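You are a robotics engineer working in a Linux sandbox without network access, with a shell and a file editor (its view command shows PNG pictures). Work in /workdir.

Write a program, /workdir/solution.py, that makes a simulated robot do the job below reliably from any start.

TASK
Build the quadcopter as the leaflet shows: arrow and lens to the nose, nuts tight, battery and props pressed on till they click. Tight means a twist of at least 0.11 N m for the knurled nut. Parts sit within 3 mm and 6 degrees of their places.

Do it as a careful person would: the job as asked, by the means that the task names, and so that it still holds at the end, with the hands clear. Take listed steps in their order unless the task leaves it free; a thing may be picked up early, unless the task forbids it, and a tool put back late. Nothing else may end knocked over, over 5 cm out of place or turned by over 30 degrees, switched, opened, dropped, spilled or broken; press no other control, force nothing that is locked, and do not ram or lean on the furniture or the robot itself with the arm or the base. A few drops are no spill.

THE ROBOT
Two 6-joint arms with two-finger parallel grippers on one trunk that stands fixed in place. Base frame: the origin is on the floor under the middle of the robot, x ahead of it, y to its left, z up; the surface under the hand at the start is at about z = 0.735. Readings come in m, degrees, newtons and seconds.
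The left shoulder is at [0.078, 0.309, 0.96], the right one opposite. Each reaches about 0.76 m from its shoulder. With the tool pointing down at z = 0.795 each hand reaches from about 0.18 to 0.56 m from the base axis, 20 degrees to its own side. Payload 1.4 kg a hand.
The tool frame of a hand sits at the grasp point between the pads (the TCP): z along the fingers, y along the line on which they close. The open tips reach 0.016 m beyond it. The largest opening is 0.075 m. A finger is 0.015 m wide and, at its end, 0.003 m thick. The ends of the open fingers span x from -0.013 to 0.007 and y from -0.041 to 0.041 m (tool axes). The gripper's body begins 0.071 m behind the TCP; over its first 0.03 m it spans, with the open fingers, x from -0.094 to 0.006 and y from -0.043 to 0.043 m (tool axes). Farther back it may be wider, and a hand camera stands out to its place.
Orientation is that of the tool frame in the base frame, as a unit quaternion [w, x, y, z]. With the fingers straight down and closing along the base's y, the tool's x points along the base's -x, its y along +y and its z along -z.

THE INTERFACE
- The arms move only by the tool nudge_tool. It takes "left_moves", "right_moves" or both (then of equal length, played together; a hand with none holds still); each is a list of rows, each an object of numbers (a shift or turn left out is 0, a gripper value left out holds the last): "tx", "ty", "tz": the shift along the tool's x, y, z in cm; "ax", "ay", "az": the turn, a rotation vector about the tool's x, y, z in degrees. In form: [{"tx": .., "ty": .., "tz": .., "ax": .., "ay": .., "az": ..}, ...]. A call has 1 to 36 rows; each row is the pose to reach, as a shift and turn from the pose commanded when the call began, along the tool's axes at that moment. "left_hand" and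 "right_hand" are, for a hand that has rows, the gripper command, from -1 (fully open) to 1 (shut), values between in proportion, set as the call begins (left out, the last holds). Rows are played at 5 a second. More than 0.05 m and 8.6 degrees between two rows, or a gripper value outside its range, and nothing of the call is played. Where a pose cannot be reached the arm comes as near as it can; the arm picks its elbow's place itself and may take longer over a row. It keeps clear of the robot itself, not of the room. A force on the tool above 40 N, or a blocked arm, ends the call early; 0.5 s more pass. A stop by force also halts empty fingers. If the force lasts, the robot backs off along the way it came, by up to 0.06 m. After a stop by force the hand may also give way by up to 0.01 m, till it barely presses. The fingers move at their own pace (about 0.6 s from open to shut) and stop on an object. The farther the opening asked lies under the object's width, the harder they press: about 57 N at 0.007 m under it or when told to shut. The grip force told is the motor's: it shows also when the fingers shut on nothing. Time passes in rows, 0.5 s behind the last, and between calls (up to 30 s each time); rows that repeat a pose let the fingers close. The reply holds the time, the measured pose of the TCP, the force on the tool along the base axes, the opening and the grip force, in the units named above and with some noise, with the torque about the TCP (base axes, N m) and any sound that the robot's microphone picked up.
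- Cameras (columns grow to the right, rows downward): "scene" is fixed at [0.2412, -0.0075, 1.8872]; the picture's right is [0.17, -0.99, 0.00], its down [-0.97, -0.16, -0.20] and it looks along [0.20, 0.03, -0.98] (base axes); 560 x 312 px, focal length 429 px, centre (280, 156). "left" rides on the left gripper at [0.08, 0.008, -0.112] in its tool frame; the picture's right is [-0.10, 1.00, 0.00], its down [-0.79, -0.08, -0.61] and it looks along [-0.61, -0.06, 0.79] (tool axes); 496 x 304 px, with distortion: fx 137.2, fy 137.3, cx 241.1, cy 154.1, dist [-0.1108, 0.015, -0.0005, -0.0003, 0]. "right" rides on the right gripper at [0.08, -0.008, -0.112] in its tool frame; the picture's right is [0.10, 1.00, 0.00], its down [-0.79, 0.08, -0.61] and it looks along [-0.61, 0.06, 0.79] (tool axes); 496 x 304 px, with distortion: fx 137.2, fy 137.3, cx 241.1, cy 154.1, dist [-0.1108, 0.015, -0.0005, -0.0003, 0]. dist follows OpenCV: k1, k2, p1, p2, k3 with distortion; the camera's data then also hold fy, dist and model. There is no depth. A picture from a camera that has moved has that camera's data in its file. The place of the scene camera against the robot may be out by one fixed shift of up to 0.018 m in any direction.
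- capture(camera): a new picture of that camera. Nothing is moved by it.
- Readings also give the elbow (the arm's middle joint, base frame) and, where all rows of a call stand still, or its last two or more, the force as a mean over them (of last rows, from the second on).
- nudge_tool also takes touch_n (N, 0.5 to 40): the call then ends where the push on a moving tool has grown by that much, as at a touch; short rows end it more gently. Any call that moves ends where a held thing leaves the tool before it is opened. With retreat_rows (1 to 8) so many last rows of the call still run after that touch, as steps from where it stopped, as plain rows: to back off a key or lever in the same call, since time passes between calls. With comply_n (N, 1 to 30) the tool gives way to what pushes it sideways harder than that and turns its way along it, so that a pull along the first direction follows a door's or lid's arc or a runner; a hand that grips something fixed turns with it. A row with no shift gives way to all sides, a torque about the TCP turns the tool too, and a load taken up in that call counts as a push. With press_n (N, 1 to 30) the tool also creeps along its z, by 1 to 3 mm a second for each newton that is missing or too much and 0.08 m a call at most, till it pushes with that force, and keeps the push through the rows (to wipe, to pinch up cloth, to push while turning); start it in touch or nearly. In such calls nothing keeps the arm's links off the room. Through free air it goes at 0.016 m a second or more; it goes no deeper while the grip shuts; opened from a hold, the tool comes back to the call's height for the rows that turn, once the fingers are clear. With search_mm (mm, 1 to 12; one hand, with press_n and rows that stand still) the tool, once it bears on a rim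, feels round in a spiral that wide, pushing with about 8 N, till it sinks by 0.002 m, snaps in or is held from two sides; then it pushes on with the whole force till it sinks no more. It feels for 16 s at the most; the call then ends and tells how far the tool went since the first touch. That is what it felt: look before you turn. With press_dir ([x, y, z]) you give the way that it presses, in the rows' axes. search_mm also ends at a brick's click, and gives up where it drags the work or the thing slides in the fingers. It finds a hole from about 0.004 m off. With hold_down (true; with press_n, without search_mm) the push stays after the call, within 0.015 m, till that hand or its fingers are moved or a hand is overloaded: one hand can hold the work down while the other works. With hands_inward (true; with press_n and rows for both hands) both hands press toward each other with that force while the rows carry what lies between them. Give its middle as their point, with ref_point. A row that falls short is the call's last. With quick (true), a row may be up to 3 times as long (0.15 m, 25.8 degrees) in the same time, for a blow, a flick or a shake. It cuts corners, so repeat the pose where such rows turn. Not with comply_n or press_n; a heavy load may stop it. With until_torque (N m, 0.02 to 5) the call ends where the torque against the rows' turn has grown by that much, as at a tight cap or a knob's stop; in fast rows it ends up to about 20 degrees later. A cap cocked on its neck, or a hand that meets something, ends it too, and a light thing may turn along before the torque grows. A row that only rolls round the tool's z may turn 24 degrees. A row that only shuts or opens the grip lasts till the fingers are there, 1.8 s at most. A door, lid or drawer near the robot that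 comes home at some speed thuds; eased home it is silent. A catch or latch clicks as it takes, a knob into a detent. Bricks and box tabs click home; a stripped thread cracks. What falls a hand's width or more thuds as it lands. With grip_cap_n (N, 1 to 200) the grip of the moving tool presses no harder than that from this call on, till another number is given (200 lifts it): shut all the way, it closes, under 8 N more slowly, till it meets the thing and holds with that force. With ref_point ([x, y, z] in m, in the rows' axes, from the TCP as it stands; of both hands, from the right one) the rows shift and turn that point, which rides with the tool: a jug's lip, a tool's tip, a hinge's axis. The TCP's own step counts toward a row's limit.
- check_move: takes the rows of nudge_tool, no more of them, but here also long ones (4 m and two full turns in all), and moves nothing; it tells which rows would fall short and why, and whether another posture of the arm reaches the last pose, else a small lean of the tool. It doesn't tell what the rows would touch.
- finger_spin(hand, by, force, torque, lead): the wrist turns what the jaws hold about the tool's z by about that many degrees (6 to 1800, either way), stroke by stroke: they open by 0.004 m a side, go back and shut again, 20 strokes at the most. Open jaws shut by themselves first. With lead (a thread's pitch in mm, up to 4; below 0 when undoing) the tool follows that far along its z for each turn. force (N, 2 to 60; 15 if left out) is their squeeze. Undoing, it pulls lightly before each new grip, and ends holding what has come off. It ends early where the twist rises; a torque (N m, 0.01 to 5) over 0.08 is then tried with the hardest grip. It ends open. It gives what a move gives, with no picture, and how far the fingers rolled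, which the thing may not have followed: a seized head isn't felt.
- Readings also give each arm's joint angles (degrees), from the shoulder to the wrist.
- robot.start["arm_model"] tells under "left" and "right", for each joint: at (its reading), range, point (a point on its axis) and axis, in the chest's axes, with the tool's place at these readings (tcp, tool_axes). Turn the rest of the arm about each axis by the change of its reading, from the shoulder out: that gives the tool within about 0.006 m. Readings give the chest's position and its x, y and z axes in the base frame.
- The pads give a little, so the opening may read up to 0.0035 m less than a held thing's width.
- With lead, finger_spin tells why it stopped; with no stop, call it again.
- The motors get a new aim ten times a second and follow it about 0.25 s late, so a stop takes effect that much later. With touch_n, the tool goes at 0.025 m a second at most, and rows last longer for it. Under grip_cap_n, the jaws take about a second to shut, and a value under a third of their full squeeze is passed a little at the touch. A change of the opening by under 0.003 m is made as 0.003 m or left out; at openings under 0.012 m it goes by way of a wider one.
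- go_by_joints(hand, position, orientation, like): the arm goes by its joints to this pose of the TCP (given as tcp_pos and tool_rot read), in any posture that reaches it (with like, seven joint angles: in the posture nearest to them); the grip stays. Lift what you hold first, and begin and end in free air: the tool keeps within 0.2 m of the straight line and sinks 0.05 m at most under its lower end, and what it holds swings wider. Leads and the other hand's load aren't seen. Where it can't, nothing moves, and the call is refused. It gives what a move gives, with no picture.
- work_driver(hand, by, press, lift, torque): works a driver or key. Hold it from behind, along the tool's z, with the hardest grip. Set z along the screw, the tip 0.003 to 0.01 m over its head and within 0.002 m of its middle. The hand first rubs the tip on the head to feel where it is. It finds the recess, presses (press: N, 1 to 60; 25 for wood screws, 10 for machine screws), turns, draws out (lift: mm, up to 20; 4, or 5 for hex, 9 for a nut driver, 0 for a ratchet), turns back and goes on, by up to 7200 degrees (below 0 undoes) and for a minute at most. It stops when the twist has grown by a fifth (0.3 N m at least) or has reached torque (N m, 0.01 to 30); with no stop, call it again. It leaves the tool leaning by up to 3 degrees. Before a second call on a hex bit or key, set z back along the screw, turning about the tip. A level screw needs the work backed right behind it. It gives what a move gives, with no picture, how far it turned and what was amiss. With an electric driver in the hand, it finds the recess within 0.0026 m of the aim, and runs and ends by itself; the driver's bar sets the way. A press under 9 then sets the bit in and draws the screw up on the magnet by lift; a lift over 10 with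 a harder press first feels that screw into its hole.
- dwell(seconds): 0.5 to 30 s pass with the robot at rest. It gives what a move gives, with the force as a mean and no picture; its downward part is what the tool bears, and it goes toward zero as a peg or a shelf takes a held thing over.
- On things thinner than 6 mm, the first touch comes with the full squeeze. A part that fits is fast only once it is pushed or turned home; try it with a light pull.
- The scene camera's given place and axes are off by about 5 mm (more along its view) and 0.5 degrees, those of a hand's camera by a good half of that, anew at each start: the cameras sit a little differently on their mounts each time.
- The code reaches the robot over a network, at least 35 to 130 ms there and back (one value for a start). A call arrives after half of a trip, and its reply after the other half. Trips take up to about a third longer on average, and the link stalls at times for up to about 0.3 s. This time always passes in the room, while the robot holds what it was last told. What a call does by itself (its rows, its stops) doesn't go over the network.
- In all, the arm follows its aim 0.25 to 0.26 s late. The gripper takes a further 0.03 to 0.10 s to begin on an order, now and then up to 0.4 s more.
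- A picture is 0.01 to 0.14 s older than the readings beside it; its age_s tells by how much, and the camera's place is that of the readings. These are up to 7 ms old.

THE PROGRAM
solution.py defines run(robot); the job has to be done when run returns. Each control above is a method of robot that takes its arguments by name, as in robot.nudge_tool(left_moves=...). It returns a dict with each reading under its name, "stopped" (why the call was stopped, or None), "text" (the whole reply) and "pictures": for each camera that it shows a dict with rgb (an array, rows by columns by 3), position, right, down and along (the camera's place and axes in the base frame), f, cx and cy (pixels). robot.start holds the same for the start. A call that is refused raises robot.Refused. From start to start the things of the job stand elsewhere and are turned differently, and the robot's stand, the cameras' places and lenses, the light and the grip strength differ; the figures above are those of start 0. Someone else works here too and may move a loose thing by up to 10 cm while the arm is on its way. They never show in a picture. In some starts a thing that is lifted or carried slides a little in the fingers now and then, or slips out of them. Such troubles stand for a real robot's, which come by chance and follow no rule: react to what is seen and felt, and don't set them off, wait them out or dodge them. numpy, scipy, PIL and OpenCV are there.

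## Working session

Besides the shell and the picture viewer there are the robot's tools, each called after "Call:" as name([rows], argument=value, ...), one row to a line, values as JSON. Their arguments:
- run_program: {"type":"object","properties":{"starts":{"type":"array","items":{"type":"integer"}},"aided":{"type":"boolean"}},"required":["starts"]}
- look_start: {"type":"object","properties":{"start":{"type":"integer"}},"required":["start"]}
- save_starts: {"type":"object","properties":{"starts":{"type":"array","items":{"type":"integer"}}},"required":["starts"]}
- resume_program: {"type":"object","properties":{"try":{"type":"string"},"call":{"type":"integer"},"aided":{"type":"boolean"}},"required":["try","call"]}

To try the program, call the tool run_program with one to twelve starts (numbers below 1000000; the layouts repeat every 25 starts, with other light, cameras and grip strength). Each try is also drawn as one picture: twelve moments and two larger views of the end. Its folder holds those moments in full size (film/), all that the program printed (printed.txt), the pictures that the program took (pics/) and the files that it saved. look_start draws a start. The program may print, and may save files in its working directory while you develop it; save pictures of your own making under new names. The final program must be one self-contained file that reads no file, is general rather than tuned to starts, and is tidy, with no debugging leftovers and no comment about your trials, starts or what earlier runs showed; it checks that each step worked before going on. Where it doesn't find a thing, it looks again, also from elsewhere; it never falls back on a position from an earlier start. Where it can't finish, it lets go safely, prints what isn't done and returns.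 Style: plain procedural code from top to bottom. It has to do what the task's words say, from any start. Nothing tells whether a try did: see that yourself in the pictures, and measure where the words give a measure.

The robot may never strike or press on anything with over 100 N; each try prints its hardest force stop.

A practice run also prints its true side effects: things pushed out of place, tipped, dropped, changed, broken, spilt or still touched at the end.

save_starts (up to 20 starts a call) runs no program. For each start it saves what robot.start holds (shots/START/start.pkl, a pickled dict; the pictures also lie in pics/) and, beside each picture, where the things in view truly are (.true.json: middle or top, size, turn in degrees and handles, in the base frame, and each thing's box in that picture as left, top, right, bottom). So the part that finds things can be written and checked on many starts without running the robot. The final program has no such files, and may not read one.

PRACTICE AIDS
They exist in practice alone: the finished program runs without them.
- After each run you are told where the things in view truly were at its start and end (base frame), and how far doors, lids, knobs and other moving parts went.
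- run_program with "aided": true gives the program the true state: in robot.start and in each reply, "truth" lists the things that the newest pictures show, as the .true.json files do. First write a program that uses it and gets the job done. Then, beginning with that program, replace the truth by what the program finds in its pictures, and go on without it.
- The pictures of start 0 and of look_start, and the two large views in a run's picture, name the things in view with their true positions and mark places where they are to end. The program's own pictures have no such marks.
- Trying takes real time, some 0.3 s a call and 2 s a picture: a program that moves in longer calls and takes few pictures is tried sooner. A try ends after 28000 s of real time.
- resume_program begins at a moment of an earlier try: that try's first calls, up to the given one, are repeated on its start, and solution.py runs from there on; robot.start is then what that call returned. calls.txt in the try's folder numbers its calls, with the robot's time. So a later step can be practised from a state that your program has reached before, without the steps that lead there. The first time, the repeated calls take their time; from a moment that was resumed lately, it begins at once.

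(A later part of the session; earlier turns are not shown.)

```bash
cd /workdir; cat src/m_skill.py
```

```text
# ---------------------------------------------------------------- taking and setting down

def above(hand, T, height):
    return risen(hand, readings_for(hand, T), height)


def descend(hand, T, start, end):
    """Goes over to the upright line through the tool pose T and down it, between two heights above T."""
    heights_passed = np.linspace(start, end, 2 + int(abs(start - end) / 0.006))
    first = 3 if tool_pose(hand)[2, 3] - T[2, 3] < start - 0.002 else 1
    return follow(hand, [above(hand, T, h) for h in np.r_[[start] * first, heights_passed[1:]]])


def turn_wrist(hand, step):
    """Turns some joints by small angles, each with a run-up from its higher side, and leaves the others at rest."""
    q, raising = ARMS[hand]['q'], np.where(joint_slopes(hand, ARMS[hand]['q'])[2] < 0, -1, 1)
    run_up = np.where(step != 0, step + 1.5 * raising, 0)
    return follow(hand, [q + run_up] * 2 + list(np.linspace(q + run_up, q + step, 4)[1:]))


def turn_shoulder(hand, rise, firmness=0.0):
    """Raises or lowers the hand by the shoulder alone, with that many degrees to spare against friction."""
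    q = ARMS[hand]['q']
    step = np.eye(6)[1] * (rise / joint_slopes(hand, q)[2, 1] - np.sign(rise) * firmness)
    return follow(hand, list(np.linspace(q, q + step, 3 + int(abs(step[1]) / 0.3))[1:]))


def joint_steps(hand, now, goal):
    """The turns of shoulder and wrist that bring a pose riding with the tool to the goal's place and heading.

    Also gives how many mm each of these turns makes up for.
    """
    J, rows, joints, step = slopes_at(hand, now[:3, 3]), [0, 1, 2, 5], [1, 3, 4, 5], np.zeros(6)
    step[joints] = np.linalg.solve(J[np.ix_(rows, joints)], twist_between(now, goal)[rows])
    return step, abs(step) * np.r_[0, 0, 0, np.linalg.norm(J[:2, 3:5], axis=0) / MM, 0.7]


def widest_gap(maps, T, width):
    """By how much more than a part's width the jaws can open at a tool pose."""
    shut = min(headroom(maps, T, width + 5 * MM, 1), 0)
    return next((mm for mm in (16, 12, 9, 7) if width + mm * MM <= OPEN
                 and headroom(maps, T, width + mm * MM, 2) > shut - 0.001), 5) * MM


def is_there(name, view):
    """Whether a close view shows the part as it is believed to lie; if it clearly lies otherwise, that is noted.

    Glare can hide much of a part, so less is asked of the view each time that the part had to be found again.
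    """
    thing = THINGS[name]
    kind, T = thing['kind'], thing['T']
    count, share, _ = view['fits'].get(name, (0, 0, 0))
    if share > 0.55 and T[2, 3] > 0.022 and lean(T) < 20:
        return True
    found = poses_at(name, carry(T, ANCHOR[kind][None])[0] * [1, 1, 0], [view], 0.012, heights([name]))
    mine = likeness(name, T, [view])[1]
    print('there?', count, share, mine, [(s, lean(F), gap_between(F, T)) for s, F in found[:1]])
    if found and found[0][0] > max(mine + 0.06, 0.35):
        note_lying(name, found[0][1])
        thing['known'] = take_in(view['hand'], view, [name], 0.6)[1] > 0.6
        return False
    thing['known'] = min(share, (share + mine) / 1.45) > 0.5 - 0.1 * thing.get('doubted', 0)
    thing['doubted'] = 0 if thing['known'] else thing.get('doubted', 0) + 1
    return thing['known']


def is_held(name):
    """Whether the jaws are still as wide as the part; if not, it is lost."""
    thing = THINGS[name]
    if thing['hand'] and ARMS[thing['hand']]['opening'] < min(thing['width'] - 0.0045, 0.01):
        print(name, 'is not between the fingers')
        hand_over(name, None)
        thing['known'] = False
    return bool(thing['hand'])


def take(name, move):
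    """Takes a part with the planned grasp; tells whether it is held that way."""
    hand, grasp, skew, width = move['hand'], move['grasp'], move['skew'], skew_width(move['width'], move['skew'])
    thing, maps = THINGS[name], terrain([name])
    aim = skewed(thing['T'] @ grasp, skew)
    gap = widest_gap(maps, aim, width)
    if not travel(hand, above(hand, aim, 0.06), **{hand + '_hand': grip_value(width + gap)}):
        return False
    view = look(hand)
    if not is_there(name, view):
        return False
    descend(hand, skewed(thing['T'] @ grasp, skew), 0.055, 0.02)
    thing['wary'] = look(hand)['fits'][name][1] < 0.55 * view['fits'][name][1] and not thing.get('wary')
    if thing['wary']:
        return False
    aim = skewed(thing['T'] @ grasp, skew)
    low = headroom(maps, aim, width, 1) < 0.0016
    descend(hand, aim, 0.016, -0.002 * low)
    for _ in range(3):
        miss = twist_between(tool_pose(hand), aim)
        print('down', miss * TW, felt_force(hand), 'gap', gap / MM, ARMS[hand]['q'])
        if np.hypot(*miss[:2]) < 0.003 and -0.0017 < miss[2] < 0.002:
            break
        descend(hand, shifted(aim, miss[:3] * 0.5), 0.008, -0.002 * low)
    set_jaws(hand, 0, grip_cap_n=10)
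    play(hand, [ARMS[hand]['command']] * 2, grip_cap_n=200, **{hand + '_hand': 1})
    thing['T'] = aim @ inverse(grasp)
    loosen(thing['slot'], spreads(0, (0, 0, skew / 4)))
    hand_over(name, hand)
    thing.update({'width': move['width'], 'just taken': True})
    middle = carry(thing['T'] @ grasp, PAD[None])[0]
    loosen_about(name, PAD, spreads((.3, 3, .3), (1.5, .7, 1.5)))
    A = np.zeros((1, UNKNOWNS))
    A[0, thing['slot']:thing['slot'] + 6] = lever(thing['T'][:3, 3], middle)[1]
    learn(A, -middle[1:2], [0.0002])
    follow(hand, rising(hand, ARMS[hand]['q'], 0.035))
    if not is_held(name):
        thing.setdefault('failed', []).append(grasp)
        return False
    before = thing['T']
    fit = look(hand)['fits'][name]
    print('lifted', fit, twist_between(before, thing['T']) * TW, ARMS[hand]['opening'] / MM, gap_between(inverse(thing['T']), grasp))
    return fit[1] > 0.5 and np.less(gap_between(inverse(thing['T']), grasp), 5).all()


def let_go(name, hand, rise=0.05):
    """Opens the jaws and goes straight up."""
    thing = THINGS[name]
    set_jaws(hand, thing['width'] + widest_gap(terrain(), tool_pose(hand), thing['width']))
    hand_over(name, None)
    loosen(thing['slot'], spreads(1, 1.5))
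    follow(hand, rising(hand, ARMS[hand]['q'], rise, 8))


def set_down(name, T):
    """Sets a held part down at a free place and notes how it has come to lie."""
    thing = THINGS[name]
    hand, aim = thing['hand'], T @ inverse(thing['T'])
    if travel(hand, above(hand, aim, 0.025)) and is_held(name):
        descend(hand, aim, 0.022, -0.002)
        let_go(name, hand, 0.06)
        note_lying(name, rested(thing['kind'], thing['T'], heights([name])))
        loosen(thing['slot'], spreads((1.5, 1.5, 0), (0, 0, 3)))
        is_there(name, look(hand))


# ---------------------------------------------------------------- fitting a held part

# Where to try, in turn: along the camera's view, which is the least sure way, and across it.
TRIES = np.array([(0, 0), (-1.1, 0), (1.1, 0), (0, 0), (-.6, 1), (-.6, -1), (-2.3, 0), (2.3, 0), (.8, 1), (.8, -1)]) * MM
# Half the length and width of what first bears on the studs or the cradle (mm).
FEET = {**dict.fromkeys(KIT, (0, 0)), 'clamp': (STUD, STUD), 'deck': (STUD, STUD), 'driver': (POST, POST),
        'autopilot': (POST, POST), 'camera': (10, 10), 'battery': (14, 16)}


def bearing_down(slopes):
    """By how much the joints' commands must lead for each newton with which a point with these slopes bears down."""
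    return -np.degrees(slopes[2]) / STIFFNESS


def goal_of(name, mm=0.0):
    """The pose in which a part is to end, or so far above it."""
    return shifted(seat_now(THINGS[name]['kind'], THINGS[name]['seat']), mm * MM * UP)


def height_over(name, goal):
    return place_of(name)[2, 3] - goal[2, 3]


def aim_at(name, top):
    """From just above, sets the wrist so that the shoulder alone will lower a held part through the pose top."""
    hand, lag = THINGS[name]['hand'], np.zeros(6)
    for i in range(8):
        step, worth = joint_steps(hand, place_of(name), top)
        if height_over(name, top) < 0.0025:
            turn_shoulder(hand, 0.005 - height_over(name, top), 0.15 * i)
        elif worth.max() < 0.4 + 0.05 * i:
            break
        else:
            wanted, moving = ARMS[hand]['q'] + step, worth > 0.3
            turn_wrist(hand, (step + lag) * moving)
            lag += 0.4 * (wanted - ARMS[hand]['q']) * moving
    print('  tuned', i, worth[3:], twist_between(top, place_of(name)) * TW)


def slide_down(name, patience):
    """Lowers a part that has entered toward its seat, shaking it so many times at a place where it sticks."""
    hand, stuck = THINGS[name]['hand'], 0
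    while stuck <= patience and is_held(name):
        goal = goal_of(name)
        height = height_over(name, goal)
        if height < (0.0018 if stuck else 0.001):
            return
        shake = spun((1, 0, 0), 90 * stuck)[:3, 3] * (stuck > 0)
        aim = goal @ pose(shake, turn(2, 1.5 * (-1) ** stuck * (stuck > 0))) @ inverse(THINGS[name]['T'])
        descend(hand, aim, height - 0.002, max(height - 0.012, -0.003) - 0.001 * stuck)
        print('   down', twist_between(goal, place_of(name)) * TW, felt_force(hand))
        stuck = 0 if height_over(name, goal) < height - 0.002 else stuck + 1


def note_blocked(name, top):
    """A held part that cannot be lowered lies with its lowest corner on what it should enter."""
    T, (x, y) = place_of(name), FEET[THINGS[name]['kind']]
    corner = min(carry(T, np.array([(*p, 0) for p in oblong(-x, x, -y, y)]) * MM), key=lambda p: p[2])
    if abs(top[2, 3] - corner[2]) < 0.004:
        learn((lever(T[:3, 3], corner) @ thing_slopes(name))[2:3], [top[2, 3] - corner[2]], [0.0007])


def hover_over(name, depth):
    """Brings a held part to just above where it enters its seat, with a look on the way; tells whether it is still held."""
    thing = THINGS[name]
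    hand = thing['hand']
    if 'prop' in thing['kind']:
        motor_arm = carrier_of(thing['kind'], thing['seat'])
        loosen(THINGS[motor_arm]['slot'], spreads((.2, .2, 0), (0, 0, 1)))
    if travel(hand, above(hand, goal_of(name, depth) @ inverse(thing['T']), 0.025)) and is_held(name):
        fits = look(hand)['fits']
        print('over', fits[name], fits['board'], twist_between(goal_of(name, depth), place_of(name)) * TW, ARMS[hand]['q'])
        descend(hand, goal_of(name, depth) @ inverse(thing['T']), 0.022, 0.006)
        return is_held(name)
    return False


def has_entered(name, top):
    """Whether a held part has sunk below the pose top, and not beside what it should enter."""
    miss = place_of(name)[:3, 3] - top[:3, 3]
    return miss[2] < -0.003 and np.hypot(*miss[:2]) < 0.0065


def rubbing_ways(name):
    """The level steps of a held part for a degree of the first joint, and for one of the wrist that lifts it."""
    J = slopes_at(THINGS[name]['hand'], place_of(name)[:3, 3])
    return J[:3, 0] * [1, 1, 0], J[:3, 3] * [1, 1, 0] * np.sign(J[2, 3])


def rub(name, top, middle):
    """Rubs a part that bears on a shaft from side to side of a middle, while the wrist swings it on, till it sinks."""
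    hand = THINGS[name]['hand']
    arm, J, (across, onward) = ARMS[hand], slopes_at(hand, top[:3, 3]), rubbing_ways(name)
    lead, degree = SLACK + 2 * bearing_down(J), np.linalg.norm(across)
    command, drag = arm['q'] + lead, 0.4
    centre = arm['q'][0] - (place_of(name)[:3, 3] - middle) @ across / degree ** 2
    for i in range(22):
        side, ahead = (-1) ** i, (place_of(name) - top)[:3, 3] @ unit(onward)
        if height_over(name, top) < -0.003 or ahead > 0.004 or not is_held(name):
            break
        command[0] = centre + side * (0.0042 / degree + drag)
        command[1] = arm['q'][1] + lead[1] + friction_band(hand, arm['q'])[1]
        command[3] += 0.22 * np.sign(J[2, 3])
        play(hand, [(arm['command'] + command) / 2] + [command.copy()] * 2)
        reached = side * (place_of(name)[:3, 3] - middle) @ across / degree
        drag = np.clip(drag + 0.6 * (0.0042 - reached) / degree, 0.15, 1.3)
        print('    rub', reached / MM * side, (place_of(name) - top)[:3, 3] @ unit(onward) / MM, height_over(name, top) / MM, drag, felt_force(hand))
    play(hand, [arm['q'] + SLACK] * 2)


def insert(name):
    """Brings a held part over its seat and into it, trying round about if need be; tells whether it has entered."""
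    hand, kind = THINGS[name]['hand'], THINGS[name]['kind']
    if not hover_over(name, SEATS[kind][2]):
        return False
    for i, offset in enumerate(TRIES):
        view, top = look(hand), goal_of(name, SEATS[kind][2])
        print(' seen', view['fits'][name], view['fits']['board'], offset)
        aim = shifted(top, turn(2, heading(top[:3, 3] - view['T'][:3, 3]))[:, :2] @ offset)
        aim_at(name, shifted(aim, -0.003 * unit(rubbing_ways(name)[1])) if 'prop' in kind and i else aim)
        for firmness in (0.3, 0.8):
            if is_held(name) and height_over(name, top) > -0.003:
                turn_shoulder(hand, -height_over(name, top) - 0.005, firmness)
                print('  dipped', twist_between(top, place_of(name)) * TW, felt_force(hand))
        if is_held(name) and height_over(name, top) > -0.003:
            note_blocked(name, top)
            if 'prop' in kind:
                rub(name, goal_of(name, SEATS[kind][2]), aim[:3, 3])
        if not is_held(name) or has_entered(name, top):
            return is_held(name)
        turn_shoulder(hand, 0.005 - height_over(name, top), 0.1)
    return False
```

```bash
cd /workdir; cat src/n_fix.py src/o_job.py
```

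```text
def press(name, forces):
    """Pushes a held part straight down and eases off again, harder each time, till it clicks.

    The shoulder cannot keep up the harder pushes, so their peak is brief.
    """
    hand, clicks = THINGS[name]['hand'], WORLD['clicks']
    arm = ARMS[hand]
    for force in forces:
        between = (readings_for(hand, goal_of(name) @ inverse(THINGS[name]['T'])) + arm['q']) / 2 + SLACK
        lead = bearing_down(slopes_at(hand, carry(tool_pose(hand), PAD[None])[0]))
        steady = min(force, 9.5 / lead[1])
        pushes = np.r_[np.linspace(0, steady, 5)[1:], force, force, np.linspace(steady, 0, 4)]
        play(hand, between + np.outer(pushes, lead), quick=True)
        miss = twist_between(goal_of(name), place_of(name))
        print('  pressed', force, steady, miss * TW, felt_force(hand), arm['opening'] / MM)
        if WORLD['clicks'] > clicks or np.hypot(*miss[:2]) > 0.008 or not is_held(name):
            break
    play(hand, [arm['q'] + SLACK] * 2)


# ---------------------------------------------------------------- screwing a nut down

NUT_WIDTH, NUT_GAP, NUT_TRAVEL = 0.0165, 0.024, 2000
WRIST_DELAY = np.array([0, 0, 0, .44, .44, .44])


def arc_poses(name, arc, angles):
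    """Tool poses on an arc round a nut's stud."""
    return pose(goal_of(name)[:3, 3], turn(2, angles)) @ arc['grasp']


def arc_angle(arc):
    return heading((tool_pose(arc['hand']) @ inverse(arc['grasp']))[:3, 0])


def arc_miss(name, arc):
    """How far the tool is off its arc: toward the stud, sideways and upward."""
    return (inverse(pose(goal_of(name)[:3, 3], turn(2, arc_angle(arc)))) @ tool_pose(arc['hand']) - arc['grasp'])[:3, 3]


def best_arc(name):
    """A hand, its grasp on a nut, and the angles between which it best swings round the stud clockwise."""
    maps, angles, options = terrain([name]), np.arange(180, -181, -5.0), []
    for tilt in range(0, 61, 5):
        R = turn(1, -tilt) @ DOWN
        grasp = pose(-R @ PAD, R)
        grasp = shifted(grasp, (0.0035 - carry(grasp, TIP_CORNERS)[:, 2].min()) * UP)
        tools = arc_poses(name, {'grasp': grasp}, angles)
        free = headroom(maps, tools, NUT_WIDTH, 1) > -0.001
        for hand in SIDE:
            q = readings_for(hand, tools)
            for elbow, cost in ((58, 0), (48, 3), (38, 8)):
                good = np.r_[False, free & (spare(q) > 5) & (q[:, 2] > elbow), False]
                for first, end in np.nonzero(np.diff(good))[0].reshape(-1, 2):
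                    if end - first > 5:
                        options.append((450 / (end - first - 1) + 0.5 * tilt + cost,
                                        {'hand': hand, 'grasp': grasp, 'start': angles[first], 'end': angles[end - 1]}))
    return min(options, key=lambda option: option[0], default=(0, None))[1]


def swing(name, arc, to, opening, sweep=0.016, **options):
    """Sets the jaws and swings along the arc to an angle, bearing down a little if they grip; gives the degrees turned.

    The wrist answers later than the shoulder, so it is told earlier, and moves the fingertips by at most the sweep a row.
    """
    hand, before, grips = arc['hand'], arc_angle(arc), opening < NUT_WIDTH
    angles = np.linspace(before, to, 2 + int(abs(to - before) / 4))
    q = np.array([readings_for(hand, T) for T in shifted(arc_poses(name, arc, angles), (not grips) * MM * UP)])
    sweeps = [np.linalg.norm(joint_slopes(hand, a)[:3, 3:] @ (b - a)[3:]) for a, b in zip(q, q[1:])]
    along = np.r_[0, np.cumsum(np.maximum(sweeps, abs(np.diff(angles)) * MM))]
    rows = np.arange(3 + int(along[-1] / sweep))
    speeds = np.r_[0, np.minimum(rows + 1, rows[::-1] + 1).clip(0, 3), 0]
    path = np.array([np.interp(np.cumsum(speeds) / speeds.sum(), along / along[-1], joint) for joint in q.T]).T
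    commands = np.array(commands_along(hand, path)[0])
    commands[1:-1] += WRIST_DELAY * np.gradient(path, axis=0)[1:-1]
    for i, newtons in enumerate(grips * 0.6 * speeds):
        point = carry(tool_at(hand, path[i]), PAD[None])[0]
        commands[i] += newtons * bearing_down(joint_slopes(hand, path[i], point))
    commands[0] = ARMS[hand]['command']
    play(hand, commands, quick=True, **{hand + '_hand': grip_value(opening)}, **options)
    return before - arc_angle(arc)


def reach_round(name, arc):
    """Puts open jaws round a nut on its stud, at the start of an arc; tells whether they are there."""
    hand, shift = arc['hand'], np.zeros(3)
    for _ in range(4):
        if not travel(hand, above(hand, arc_poses(name, arc, arc['start']), 0.03), **{hand + '_hand': grip_value(NUT_GAP)}):
            continue
        fits = look(hand)['fits']
        aim = arc_poses(name, arc, arc['start'])
        descend(hand, shifted(aim, shift), 0.029, 0.001)
        miss = aim[:3, 3] - tool_pose(hand)[:3, 3]
        print('round', hand, arc['start'] - arc['end'], 180 - lean(aim), -miss / MM, fits['board'], ARMS[hand]['q'])
        if abs(miss[2]) < 0.004 and np.hypot(*miss[:2]) < 0.005:
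            return True
        shift = shift + 0.6 * miss.clip(-0.004, 0.004) * [1, 1, 0]
        follow(hand, rising(hand, ARMS[hand]['q'], 0.03 + miss[2], 8))
    return False


def resists(name, arc):
    """Whether a gripped nut holds the wrist back when it is turned on a little."""
    hand = arc['hand']
    turned = swing(name, arc, arc_angle(arc) - 8, 0, 0.004)
    lag = abs(ARMS[hand]['command'] - ARMS[hand]['q'])[5] - ARMS[hand]['friction'][5]
    print('  resists?', turned, lag, ARMS[hand]['command'] - ARMS[hand]['q'], WORLD['reading'][hand + '_ft_torque'], felt_force(hand))
    play(hand, [(ARMS[hand]['command'] + ARMS[hand]['q'] + SLACK) / 2] + [ARMS[hand]['q'] + SLACK] * 2)
    return lag > 1.3


def turn_nut(name, arc):
    """Spins a nut down with a light grip and the last turn with a hard one; stops when it is tight or not met."""
    thing, hand, resisted = THINGS[name], arc['hand'], 0
    for _ in range(90):
        if thing['turned'] < NUT_TRAVEL - 300:
            turned = swing(name, arc, arc['end'], NUT_WIDTH - 0.003)
        else:
            turned = swing(name, arc, arc['end'], 0, 0.011, until_torque=0.15)
        stopped = 'torque' in WORLD['stopped']
        report(name, arc, turned)
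        if WORLD['reading'][hand + '_grip_force'] < 4 or ARMS[hand]['opening'] < 0.011:
            return False
        thing['turned'] += turned
        if (stopped or arc_angle(arc) > arc['end'] + 10) and resists(name, arc):
            resisted = resisted + 1 if turned < 30 else 1
        else:
            resisted = 0
        if resisted > 1 or thing['turned'] > NUT_TRAVEL + 1500:
            return resisted > 1
        if resisted:
            set_jaws(hand, NUT_GAP)
        near_start = arc_angle(arc) > arc['start'] - 25
        swing(name, arc, (arc['start'] + arc['end']) / 2 if near_start else arc['start'], NUT_GAP)
        miss = arc_miss(name, arc)
        print('  back', miss / MM)
        if not -0.003 < miss[2] < 0.005 or np.hypot(*miss[:2]) > 0.006:
            return False
    return False


def screw_down(name):
    """Screws down a nut that has been set on its stud; tells whether it is tight. One that is not there counts as lost."""
    thing, arc, tight, missed = THINGS[name], best_arc(name), False, 0
    thing['turned'] = 0
    for _ in range(6 if arc else 0):
        hand, before = arc['hand'], thing['turned']
        if reach_round(name, arc):
            tight = turn_nut(name, arc)
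            missed += thing['turned'] == before
            set_jaws(hand, NUT_GAP)
            follow(hand, rising(hand, ARMS[hand]['q'], 0.035, 8))
        jostle(0.7, 1.5)
        put(name, goal_of(name, np.clip(4.5 - thing['turned'] / 450, 0, 4.5)), spreads((1, 1, 1.5), .3))
        view = look(hand)
        is_seated(name, view)
        thing['known'] = missed < 2 or view['fits'][name][1] > 0.4 or thing['turned'] > 360
        if tight or not thing['known'] or thing['turned'] > NUT_TRAVEL + 1500:
            break
    return tight


# ---------------------------------------------------------------- the job

def is_seated(name, view):
    """Whether the view shows the part in its seat."""
    count, share, _ = view['fits'].get(name, (0, 0, 0))
    miss = twist_between(goal_of(name), THINGS[name]['T'])
    print('seated?', count, share, miss * TW)
    miss[5] *= SEATS[THINGS[name]['kind']][1] > 15
    return share > 0.45 and np.linalg.norm(miss[:3]) < 0.0026 and np.linalg.norm(miss[3:]) < np.radians(5)


def note_fitted(name, fast=True):
    """Takes a part to be in its seat from now on."""
    thing = THINGS[name]
    carrier = carrier_of(thing['kind'], thing['seat'])
    A = thing_slopes(name) - lever(THINGS[carrier]['T'][:3, 3], thing['T'][:3, 3]) @ thing_slopes(carrier)
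    learn(A[:5], twist_between(thing['T'], goal_of(name))[:5], spreads((.4, .4, .3), .5)[:5])
    thing.update(placed=True, fast=fast)


def fasten(name):
    """Brings a held part into its seat and makes it fast there; if that works, it is noted as fitted."""
    thing, clicks = THINGS[name], WORLD['clicks']
    kind, hand = thing['kind'], thing['hand']
    if insert(name):
        slide_down(name, 0 if kind in CLIPPED or kind == 'nut' else 4)
        if is_held(name) and kind in CLIPPED and WORLD['clicks'] == clicks:
            press(name, (16, 24, 31, 38, 44))
        elif is_held(name) and kind != 'nut' and height_over(name, goal_of(name)) > 0.002:
            press(name, (6,))
    elif thing['hand'] or gap_between(thing['T'], goal_of(name, SEATS[kind][2]))[0] > 12:
        return
    if not is_held(name):
        put(name, goal_of(name, 2), spreads((1, 1, 2), (2, 2, 6)))
    let_go(name, hand)
    jostle(0.4, 0.5)
    if kind == 'nut':
        tight = screw_down(name)
        if thing['known']:
            note_fitted(name, tight)
    elif is_seated(name, look(hand)) and kind not in CLIPPED or kind in CLIPPED and WORLD['clicks'] > clicks:
        note_fitted(name)


def fit(name, aside=False):
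    """Takes a part and fits it to a seat, or only sets it aside; tells whether that has been done."""
    thing, anew, looked_again = THINGS[name], False, False
    for attempt in range(12):
        if not thing['known'] and not find_again(name):
            break
        move = plan(name, aside or anew and bool(thing['hand']))
        for skew in (25, -25, 38, -38):
            if move is None and not thing['hand']:
                move = plan(name, True, skew)
        if move is None:
            print('NOPLAN', name, thing['hand'])
            if thing['hand']:
                put_down_anywhere(name)
            elif looked_again:
                break
            else:
                thing['known'], looked_again = False, True
            continue
        print('PLAN', name, move['hand'], move['seat'] is not None and move['seat'][:2, 3] / MM, move['steps'] + move['skew'] * 100, move['cost'], move['width'] / MM,
              180 - lean(place_of(name) @ move['grasp']), 180 - lean(move['to'] @ move['grasp']))
        anew, thing['seat'] = False, move['seat']
        if not thing['hand'] and not take(name, move):
            continue
        if move['seat'] is None:
            set_down(name, move['to'])
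            if aside and not thing['hand'] and name not in in_the_way():
                return True
        else:
            fasten(name)
            if thing['placed']:
                return True
            anew = True
            thing.setdefault('failed', []).append(move['grasp'])
    if thing['hand']:
        put_down_anywhere(name)
    return False


def put_down_anywhere(name):
    """Sets a held part down on free ground in whatever attitude lets it fall and topple least."""
    thing, maps, rng = THINGS[name], terrain(), np.random.default_rng(0)
    hand, spots = thing['hand'], free_ground(maps)
    spots = spots[rng.integers(len(spots), size=3000)]
    tools = pose(spots, pointing(hand, spots, *rng.uniform((-20, -100, -60), (55, 100, 60), (3000, 3)).T))
    points = carry(tools @ thing['T'], SKIN[thing['kind']][::3])
    tools = shifted(tools, -points[..., 2].min(1, keepdims=True) * UP)
    fall = (-headroom(maps, tools, thing['width'] + 0.005)).clip(0)
    parts = shifted(tools, fall[:, None] * UP) @ thing['T']
    costs = fall / 0.003 + lean(parts) / 30 + reach_costs(hand, tools, 0.02) + 10 * np.linalg.norm(spots, axis=1)
    costs[(height_at(maps[8], points) != 0).any(1) | (height_at(FROM_SITE, points) < 16).any(1)] += 100
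    set_down(name, parts[costs.argmin()])


def in_the_way():
    """The loose parts that lie where the motor arms come to be."""
    return [name for name, thing in THINGS.items() if thing['known'] and not thing['placed']
            and height_at(FROM_SITE, carry(thing['T'], SKIN[thing['kind']])).min() < 14]


STEPS = ['arm'] * 4 + ['clamp', 'driver', 'camera', 'autopilot', 'deck'] + ['nut'] * 4 + ['battery'] + [
    'green prop', 'orange prop'] * 2


def build():
    """Goes through the leaflet's steps in their order, as long as each one works."""
    for kind in STEPS[sum(thing['placed'] for thing in THINGS.values()) - 1:]:
        name = min((name for name, thing in THINGS.items() if thing['kind'] == kind and not thing['placed']),
                   key=lambda name: name not in in_the_way())
        mark(name)
        for other in in_the_way() if kind == 'arm' else []:
            if other != name:
                fit(other, aside=True)
        if not fit(name):
            return


def run(robot):
    if not resumed(robot):
        begin_belief(robot.start)
        begin_arms(robot)
        if not find_board():
            print('Not done: the project board was not found, so nothing was built.')
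            return
        find_parts(survey())
        print('missing', [name for name, thing in THINGS.items() if not thing['known']])
        for name, thing in THINGS.items():
            if not thing['known']:
                find_again(name)
    build()
    mark('end')
    for hand in SIDE:
        travel(hand, PARKED)
    undone = [name for name, thing in THINGS.items() if name != 'frame' and not thing.get('fast')]
    print('Not done: ' + ', '.join(undone) + '.' if undone else 'The quadcopter is built.')
```

```bash
cd /workdir; cat src/l_plan.py src/h_room.py
```

```text
# ---------------------------------------------------------------- planning how to take a part and where to put it

def spun(p, degrees):
    return pose(R=turn(2, degrees)) @ pose(np.array(p) * MM)


def placed(p, degrees=0):
    return pose(np.array(p) * MM, turn(2, degrees))


# Ways to hold each kind: the middle between the pads (they close along its y), the width there, how far from that
# middle the fingertips may go sideways, down and up (mm), and a cost.
PROP_HOLDS = ([(placed((0, 0, 8.5), a), 14.4, (6.6, -7, 10), abs(a) / 200) for a in range(-45, 46, 15)]
              + [(placed((0, 0, 11), a), 14.4, (6.6, low, 8), cost) for a in range(60, 121, 15)
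                 for low, cost in ((-3.4, .4), (-2, 1.5))]
              + [(placed((0, 0, 4), a), 14.4, (6.6, -3, 2.5), 1.5) for a in (-30, 0, 30)]
              + [(pose((0, 0, 10 * MM), turn(0, 90)), 20, (30, -6.6, 6.6), 1)])
HOLDS = {
    'arm': [(placed((x, 0, 2.5)), 16, (30, -2, 2.5), abs(x - 25) / 100) for x in (-18, -3, 12, 25, 40, 55)]
    + [(placed((ARM_LENGTH, 0, 16), a), 28, (13, -8.5, 14), 2.5) for a in range(0, 180, 15)],
    'clamp': [(spun((x, 0, 1.5), a), width, (30, low, 2), cost + (low > -2) * .2) for low in (-1, -3.5)
              for x, width, cost, turns in [(36, 13.4, .3, range(45, 360, 90))] + [(x, 46, 0, (0, 90)) for x in (-8, 0, 8)]
              for a in turns],
    'driver': [(spun((x, 0, 3.6), a), 44, (30, -3, 4), abs(x) / 100) for x in range(-12, 13, 6) for a in (0, 90)],
    'camera': [(placed((0, 0, 15.5)), 20, (12, -7, 7), 0), (placed((-5.5, 0, 15.5), 90), 31, (9, -7, 7), .5)],
    'autopilot': [(spun((x, 0, 3.6), a), 41, (30, -3, 4), abs(x) / 100) for x in range(-12, 13, 6) for a in (0, 90)],
    'deck': [(placed((x, 0, 27.5)), 44, (30, -9, 9), abs(x) / 100) for x in (-6, 0, 6)]
    + [(placed((x, y, 27.5), 90), 19, (7, -9, 9), 2.5) for x in (-29, 29) for y in (-37, -34, 34, 37)],
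    'nut': [(placed((0, 0, z), a), 16.5, (7.6, low, 11 - z), cost) for a in range(0, 180, 15)
            for z, low, cost in ((7.5, -6, 0), (9, -3, 1))]
    + [(pose((0, 0, 6 * MM), turn(0, 90)), 12, (7, -7, 7), 1)],
    'battery': [(placed((x, 0, 20)), 32, (30, -8, 7), (x / 25) ** 2) for x in (-27, -18, -9, 0, 9, 18, 27)],
    'green prop': PROP_HOLDS, 'orange prop': PROP_HOLDS}
# Where each kind belongs, by what steps it may be turned there, and how high above that it is still free (mm).
SEATS = {
    'arm': ([spun((STUD * 2 ** .5, 0, 3), a) for a in (45, -45, 135, -135)], 360, STUD_TOP - 3),
    'clamp': ([placed((0, 0, 8))], 90, STUD_TOP - 8),
    'driver': ([placed((0, 0, 11))], 90, POST_TOP - 11),
    'camera': ([placed((-59, 0, 3))], 360, 6.3),
    'autopilot': ([placed((0, 0, 19))], 360, POST_TOP - 19),
    'deck': ([placed((0, 0, 11))], 360, STUD_TOP - 11),
    'nut': ([spun((STUD, STUD, 40), a) for a in (0, -90, 90, 180)], 15, STUD_TOP - 40),
    'battery': ([placed((0, 0, 40))], 180, 9),
    'green prop': ([spun((MOTOR * 2 ** .5, 0, 27.2), a) for a in (45, -135)], 15, SHAFT_TOP - 27.2),
    'orange prop': ([spun((MOTOR * 2 ** .5, 0, 27.2), a) for a in (-45, 135)], 15, SHAFT_TOP - 27.2)}
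CARRIERS = {**dict.fromkeys(KIT, 'frame'), 'battery': 'deck', 'green prop': 'arm', 'orange prop': 'arm'}
CLIPPED = ('battery', 'green prop', 'orange prop')
TIP_CORNERS = np.array([[-4.5, 0, 16], [5.8, 0, 16]]) * MM
GRASPS = {}


def site_distances():
    """For each cell of the table: how many mm it lies from where the frame and the motor arms come to be."""
    free = np.ones(MAP_SIZE, np.uint8)
    for kind, T in [('frame', np.eye(4))] + [('arm', seat) for seat in SEATS['arm'][0]]:
        free[top_heights(SHAPES[kind], T)[0]] = 0
    return cv2.distanceTransform(free, cv2.DIST_L2, 5)


FROM_SITE = site_distances()


def grasps_for(kind):
    """Tool poses in the part's frame at which the fingers meet it only with their pads; their widths and costs."""
    if kind not in GRASPS:
        found = []
        R = np.concatenate([turn(1, np.r_[-180:180:5, -62.5, 62.5]) @ turn(2, roll) @ DOWN for roll in (0, 180)])
        for middle, width, limits, cost in HOLDS[kind]:
            (sideways, low, high), ahead, p = np.array(limits) * MM, R[:, :, 2], -R @ PAD
            tips, way = carry(pose(p, R), TIP_CORNERS), np.sign(ahead[:, :1].round(2))
            p[:, 0] -= way[:, 0] * ((tips[..., 0] * way).max(1) - sideways).clip(0)
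            p[:, 2] += np.where(ahead[:, 2] < 0.2, (low - tips[..., 2].min(1)).clip(0), (high - tips[..., 2].max(1)).clip(None, 0))
            G = middle @ pose(p, R)
            x, y, z = np.moveaxis(carry(inverse(G), SKIN[kind]) / MM, -1, 0)
            back, front, thick = (np.interp(z, FINGER_LEVELS, v) for v in FINGER_SIZES)
            beside = abs(y) - width / 2
            met = (x > back - 1) & (x < front + 1) & (z < 17) & ((beside > 0.9) & (beside < 6 + thick) | (z < -58))
            found += [(T, width * MM, cost) for T in G[~met.any(1)]]
        GRASPS[kind] = [np.array(column) for column in zip(*found)]
    return GRASPS[kind]


def carrier_of(kind, seat):
    """The fitted part that bears a seat."""
    return min((name for name, thing in THINGS.items() if thing['placed'] and thing['kind'] == CARRIERS[kind]),
               key=lambda name: np.linalg.norm((THINGS[name]['seat'] - seat)[:2, 3]), default='frame')


def seat_now(kind, seat):
    """Where a seat of the leaflet is at present, since the frame has play in its jig."""
    carrier = THINGS[carrier_of(kind, seat)]
    return carrier['T'] @ inverse(carrier['seat']) @ seat


def free_seats(kind):
    """The poses in which one more part of a kind may end, and their costs: far ones first, props along their arms."""
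    seats, step, _ = SEATS[kind]
    taken = [thing['seat'][:3, 3] for thing in THINGS.values() if thing['kind'] == kind and thing['placed']]
    options = [(seat, a) for seat in seats if not any(np.allclose(seat[:3, 3], p) for p in taken)
               for a in range(0, 360, step)]
    near = np.array([seat[0, 3] < max(other[0, 3] for other, _ in options) - 0.02 for seat, _ in options])
    costs = 0.3 * abs(np.sin(np.radians([a for _, a in options]))) + 15 * near if 'prop' in kind else 0.4 * near
    return [seat @ placed((0, 0, 0), a) for seat, a in options], costs


def free_ground(maps):
    """Points of the board with nothing near them."""
    ground = np.mgrid[-0.19:0.15:0.02, -0.4:0.41:0.02, 0:1].reshape(3, -1).T
    return ground[height_at(maps[16], ground) == 0]


def free_spots(name, maps):
    """Level places on the board to set a part down; the poses in which it is let go, and which place each leads to."""
    kind, rng = THINGS[name]['kind'], np.random.default_rng(0)
    edge = cv2.dilate(((heights([name]) < 0) | (FROM_SITE < 24)).astype(np.uint8), np.ones((9, 9)))
    ground, upright = free_ground(maps), lean(place_of(name)) < 40
    rests, releases, leads_to = [], [], []
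    for lying in LYING[kind][:1 if upright else 3]:
        poses = pose(ground[rng.integers(len(ground), size=4000)], turn(2, rng.uniform(0, 360, 4000))) @ lying
        points = carry(poses, SKIN[kind][::7])
        poses = poses[((height_at(maps[8], points) <= 0) & (height_at(edge, points) == 0)).all(1)]
        from_robot = abs(carry(inverse(WORLD['stand']), poses[:, :3, 3]) - [0.3, 0, 0])
        poses = poses[np.argsort(from_robot[:, 0] + 0.7 * from_robot[:, 1] + rng.uniform(0, 0.25, len(poses)))]
        poses = poses[:400 if upright else 130]
        for tip in (0,) if upright else (0, -14, 14, -26, 26):
            tipped = poses @ pose(R=turn(0, tip))
            lowest = carry(tipped[:1], SKIN[kind])[..., 2].min(initial=1)
            releases += [(T, abs(tip) / 40) for T in shifted(tipped, -lowest * UP)]
            leads_to += range(len(rests), len(rests) + len(poses))
        rests += list(poses)
    return releases, leads_to, rests


def reach_costs(hand, tools, rise, care=0.3, push=0.0):
    """For tool poses: what it costs to work there and that much higher; endless where the arm cannot.

    A stretched elbow is unsteady and a slanted hand is weak, which counts as the work needs care or a push.
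    """
    costs, slant = np.full(tools.shape[:-2], np.inf), 180 - lean(tools)
    camera = tools @ np.r_[0.082, 0, -0.114, 1]
    some = (slant < 63.5) & ((camera[..., 2] > 0.019) | (camera[..., 0] < -0.29)) & wrist_over_table(tools)
    q = readings_for(hand, tools[some])
    room, stretch = spare(q), np.clip((85 - q[:, 2]) / 50, 0, 1)
    room[room > 3] = np.minimum(room[room > 3], spare(readings_for(hand, shifted(tools[some][room > 3], rise * UP))))
    cost = (slant[some] / 60) ** 2 * (0.6 + push) + 3 / np.maximum(room, 3) + care * stretch ** 2
    costs[some] = np.where(room > 3, cost, np.inf)
    return costs


def room_costs(maps, tools, widths, putting):
    """What it costs that the open hand comes close to other things, or would be held up some mm short by them."""
    costs = np.full(len(tools), np.inf)
    tight = 3 if putting else 1.2
    for mm, gap, short, cost in ((1, 4, 3.5, 4), (1, 5, tight, 1.2), (2, 6, tight, .5), (2, 8, .6, .2), (4, 10, .6, 0)):
        costs[headroom(maps, tools, widths + (min(gap, 5) if putting else gap) * MM, mm) > -short * MM] = cost
    return costs


def skewed(tools, degrees):
    """Tool poses turned about the upright line through their pads."""
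    pads = carry(tools, PAD[None])[..., 0, :]
    return pose(pads, turn(2, degrees)) @ pose(-pads) @ tools


def skew_width(width, degrees):
    """The opening that a part needs when it lies askew between the fingers."""
    a = np.radians(abs(degrees))
    return np.minimum(width / np.cos(a) + 0.03 * np.tan(a), OPEN - 0.005)


def plan(name, aside=False, skew=0):
    """The first move of the cheapest way to get a part to a seat, setting it down between if need be or if told to.

    With a skew the jaws meet the part turned by so many degrees, and bring it round as they shut.
    """
    kind, holder = THINGS[name]['kind'], THINGS[name]['hand']
    maps, (ideals, seat_costs) = terrain([name]), free_seats(kind)
    seats = np.array([seat_now(kind, seat) for seat in ideals])
    G, widths, own_costs = grasps_for(kind)
    for failed in THINGS[name].get('failed', []):
        others = inverse(failed) @ G
        own_costs = own_costs + (np.linalg.norm(others[:, :3, 3], axis=1) < 0.012) * (others.trace(0, 1, 2) > 3.9) * 1.5
    if holder:
        G, widths = np.r_[G, [inverse(THINGS[name]['T'])]], np.r_[widths, THINGS[name]['width']]
        own_costs = np.r_[own_costs, 0]
    places, extras, leads_to = np.r_[[place_of(name)], seats], np.r_[np.inf, seat_costs], list(range(len(seats) + 1))
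    rise, push = (SEATS[kind][2] + 8) * MM, 3.0 * (kind in CLIPPED)
    costs = np.array([np.r_[reach_costs(hand, places[:1, None] @ G, 0.02),
                            reach_costs(hand, seats[:, None] @ G, rise, 1.5, push)] for hand in SIDE])
    costs[:, 1:] += 4 * (abs(G[:, 1, 1]) < 0.6) * ('prop' in kind)
    for p, T in enumerate(places):
        some = np.nonzero(np.isfinite(costs[:, p]).any(0))[0]
        costs[:, p, some] += room_costs(maps, T @ G[some], widths[some], p > 0) + own_costs[some] * (1 if p else 0.3)
    if skew:
        picks = skewed(places[0] @ G, skew)
        room = room_costs(terrain(), picks, skew_width(widths, skew), False)
        costs[:, 0] = [reach_costs(hand, picks, 0.02) + room + own_costs for hand in SIDE]
    if holder:
        costs[:, 0] = np.inf
        costs[list(SIDE).index(holder), 0, -1] = 0
    ends, checked, best = costs, len(places), None
    for steps in (1, 2, 3):
        if steps == 2:
            releases, rest_numbers, rests = free_spots(name, maps)
            if not rests:
                break
            leads_to += [len(places) + len(releases) + i for i in rest_numbers + list(range(len(rests)))]
            places = np.r_[places, [T for T, _ in releases], rests]
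            extras = np.r_[extras, [cost for _, cost in releases], np.full(len(rests), np.inf)]
        useful = np.nonzero(np.isfinite(ends).any((0, 1)) | (steps == 3) & (np.arange(len(G)) % 2 == 0))[0]
        if not len(useful):
            continue
        costs, seen = np.zeros((2, len(places), len(useful)), np.float32), set()
        costs[:, :checked] = ends[..., useful]
        for some in np.array_split(np.arange(checked, len(places)), 100):
            costs[:, some] = [reach_costs(hand, places[some, None] @ G[useful], 0.02) + 0.3 * own_costs[useful]
                              for hand in SIDE]
        for _ in range(150):
            moves, worth = cheapest_moves(costs, extras, 3 * (lean(places) > 40), np.array(leads_to), checked, steps, aside)
            visits = {(p, g) for _, g, *pair in moves for p in pair if p >= checked} - seen
            if not visits:
                break
            for p, _ in visits:
                some = np.nonzero(np.isfinite(costs[:, p]).any(0))[0]
                costs[:, p, some] += room_costs(maps, places[p] @ G[useful[some]], widths[useful[some]], False)
                seen |= {(p, g) for g in some}
        if moves and not visits and (best is None or worth < best['cost']):
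            h, g, _, p = moves[0]
            best = {'cost': worth, 'hand': list(SIDE)[h], 'grasp': G[useful[g]], 'width': widths[useful[g]],
                    'to': places[p], 'seat': ideals[p - 1] if p < checked else None, 'steps': len(moves),
                    'skew': skew}
        if best and best['cost'] < steps + 1.9:
            break
    return best


def cheapest_moves(costs, extras, risks, leads_to, seat_count, steps, aside):
    """At most so many moves (hand, grasp, from, to) that lead from place 0 to a seat, and their whole cost.

    The extras are the costs of putting a part at each place, the risks those of going from there straight to a seat.
    """
    is_seat, tables = np.arange(len(extras)) < seat_count, []
    still = np.where(is_seat, 0, np.inf)
    for step in range(steps):
        last = step == steps - 1
        onward = np.where(is_seat & (aside and last), np.inf, extras + still[leads_to]).astype(np.float32)
        seating, resting = (part.min(1, initial=np.inf) for part in np.split(costs + onward[:, None], [seat_count], 1))
        tables.append((onward, seating, resting))
        if not last:
            least = [(costs + putting[:, None]).min((0, 2)) for putting in (seating, resting)]
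            still = np.where(is_seat, 0, 1 + np.minimum(least[0] + risks, least[1]))
    moves, p, worth = [], 0, None
    for onward, seating, resting in tables[::-1]:
        whole = 1 + costs[:, p] + np.minimum(seating + risks[p], resting)
        worth = worth or whole.min()
        if np.isfinite(worth) and not 0 < p < seat_count:
            h, g = np.unravel_index(whole.argmin(), whole.shape)
            moves.append((h, g, p, (costs[h, :, g] + onward + risks[p] * is_seat).argmin()))
            p = leads_to[moves[-1][3]]
    return moves, worth
# ---------------------------------------------------------------- heights of all that stands on the table

MAP_CORNER, MAP_SIZE = np.array([-0.5, -0.75]), (900, 1500)
TABLE_TOP = -0.012
STAND = np.array([-0.14, 0.2, 0.009])


def top_heights(shape, T):
    """The cells (1 mm) that a shape covers, and the height of its top there."""
    corners = carry(T, shape['points'])[:, :2]
    low = np.maximum(((corners.min(0) - MAP_CORNER) / MM).astype(int) - 1, 0)
    high = np.minimum(((corners.max(0) - MAP_CORNER) / MM).astype(int) + 3, MAP_SIZE)
    cells = np.mgrid[low[0]:max(high[0], low[0] + 1), low[1]:max(high[1], low[1] + 1)].reshape(2, -1).T
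    eye = np.r_[corners.mean(0), 8.0]
    rays = unit(np.c_[MAP_CORNER + cells * MM, np.full(len(cells), 0.02)] - eye)
    depth, met = cast([(shape, T)], eye, rays)[:2]
    met = (met == 0) & (cells < MAP_SIZE).all(1)
    return tuple(cells[met].T), eye[2] + rays[met, 2] * depth[met]


def bare_heights():
    """The table with the board, its pads, stand and pegs, the leaflet, the shelves and the robot's own platform."""
    x, y = MAP_CORNER[:, None, None] + np.mgrid[:MAP_SIZE[0], :MAP_SIZE[1]] * MM
    H = np.where((x > -0.2133) & (x < 0.1733) & (abs(y) < 0.448), 0, TABLE_TOP).astype(np.float32)
    H[np.hypot(abs(x) - MOTOR * MM, abs(y) - MOTOR * MM) < 0.0125] = 0.003
    H[(abs(abs(x + 0.0025) - 0.0425) < 0.02) & (abs(y - 0.2) < 0.02)] = 0.0055
    H[np.hypot(x - STAND[0], y - STAND[1]) < 0.012] = STAND[2]
    for px, py in [(-175 + 46 * i, -355) for i in range(4)] + [(a, b) for a in (-100, -160) for b in (-172, -232)]:
        H[np.hypot(x - px * MM, y - py * MM) < 0.0025] = 0.004
    H = np.where(abs(y) < 0.225, np.maximum(H, (x - 0.212) * 2.2), H)
    H[x < -0.27] = -0.1
    H[y > 0.65] = 0.6
    H[x < WORLD['stand'][0, 3] + 0.175] = 0.15
    return H.astype(np.float32)


def heights(without=()):
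    if 'bare' not in WORLD:
        WORLD['bare'] = bare_heights()
    H = WORLD['bare'].copy()
    for name, thing in THINGS.items():
        if thing['known'] and not thing['hand'] and name not in without:
            if 'tops' not in thing or np.greater(gap_between(thing['tops'][0], thing['T']), 0.4).any():
                thing['tops'] = (thing['T'],) + top_heights(SHAPES[thing['kind']], thing['T'])
            _, cells, top = thing['tops']
            H[cells] = np.maximum(H[cells], top)
    return H


def height_at(H, points):
    cells = np.rint((points[..., :2] - MAP_CORNER) / MM).astype(np.int32)
    return H[cells[..., 0].clip(0, MAP_SIZE[0] - 1), cells[..., 1].clip(0, MAP_SIZE[1] - 1)]


def widened(H, mm):
    """The heights with everything grown sideways by about that much."""
    square = int(round(mm * 0.45))
    H = cv2.dilate(H, np.ones((2 * square + 1, 2 * square + 1), np.uint8))
    return cv2.dilate(H, cv2.getStructuringElement(cv2.MORPH_CROSS, (3, 3)), iterations=mm - square)


def terrain(without=()):
    H = heights(without)
    return {mm: widened(H, mm) for mm in (1, 2, 4, 8, 16)}


FINGER_LEVELS = [-60, -40, -20, 0, 16]
FINGER_SIZES = [-50, -38, -24, -13.5, -5], [10, 10, 10, 7.4, 5.8], [27, 16, 6.5, 4.4, 3.2]


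def finger_points():
    """Points over the skin of the finger at positive y, with the jaws shut."""
    points = []
    for z in np.r_[16:-20:-3.0, -20:-61:-4.0]:
        x0, x1, thick = (np.interp(z, FINGER_LEVELS, v) for v in FINGER_SIZES)
        points += [(x, thick, z) for x in np.linspace(x0, x1, 2 + int((x1 - x0) / 4))]
        points += [(x, y, z) for x in (x0, x1) for y in np.arange(0, thick - 1, 3)]
    return np.array(points) * MM


def body_points():
    """Points over the gripper's body, the wrist and the camera on its stalk."""
    box = [(x, y, z) for x in np.linspace(-94, 10, 9) for y in np.linspace(-46, 46, 8) for z in (-70, -85, -101)
           if z == -70 or x in (-94, 10) or abs(y) == 46]
    box += [(x, y, -55) for x in (-94, -78, -62) for y in np.linspace(-46, 46, 8)]
    wrist = [(x, y, z) for x, y in ring(-44, 0, 36, 12) for z in (-120, -150, -180, -205)]
    ball = unit(np.mgrid[-1:2, -1:2, -1:2].reshape(3, -1).T) * 17
    camera = np.r_[ball + [82, 8, -114], ball + [82, -8, -114], np.linspace([10, 0, -106], [70, 0, -112], 6)]
    return np.r_[box, wrist, camera] * MM


FINGER_POINTS, BODY_POINTS = finger_points(), body_points()


def headroom(maps, T, opening, finger_mm=2, body_mm=8):
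    """How far the hand at each tool pose could sink, keeping these distances sideways; for the body, also downward."""
    finger = FINGER_POINTS + np.multiply.outer(opening, [[0, 0.5, 0]])
    fingers, body = carry(T, np.concatenate([finger, finger * [1, -1, 1]], -2)), carry(T, BODY_POINTS)
    return np.minimum((fingers[..., 2] - height_at(maps[finger_mm], fingers)).min(-1),
                      (body[..., 2] - height_at(maps[body_mm], body)).min(-1) - 0.6 * body_mm * MM)


def wrist_over_table(T):
    """Whether the forearm's end keeps away from the shelves beside the table at each tool pose."""
    return abs(T[..., 1, :] @ [-0.044, 0, -0.24, 1]) < 0.55


def skin_points(shape, spacing=0.003):
    """Points along all edges of a shape."""
    A, B = shape['points'][shape['edges'][:, 0]], shape['points'][shape['edges'][:, 1]]
    points = np.concatenate([np.linspace(a, b, 2 + int(np.linalg.norm(b - a) / spacing)) for a, b in zip(A, B)])
    return points[np.unique(np.rint(points / spacing * 3), axis=0, return_index=True)[1]]


SKIN = {kind: skin_points(SHAPES[kind]) for kind in KIT}
WEIGHT_AT = {kind: SHAPES[kind]['middle'] * [0, 0, 0.9] + [0.066 * (kind == 'arm'), 0, 0] for kind in KIT}


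def rested(kind, T, H=None):
    """The pose near T in which a part lies at rest on the heights H, or on level ground."""
    for _ in range(4):
        points, centre = carry(T, SKIN[kind]), T[:3, 3] + T[:3, :3] @ WEIGHT_AT[kind]
        arms, ground = points - centre, 0 if H is None else height_at(H, points)
        rise = np.c_[np.ones(len(points)), arms[:, 1], -arms[:, 0]]
        sink, *tilt = linprog([1, 0, 0], -rise, points[:, 2] - ground, bounds=[(-1, 1), (-.12, .12), (-.12, .12)]).x
        step = np.r_[0, 0, sink, tilt, 0]
        T = nudged(T, lever(centre, T[:3, 3]) @ step)
        if np.abs(tilt).max() < 0.01:
            break
    return T
```

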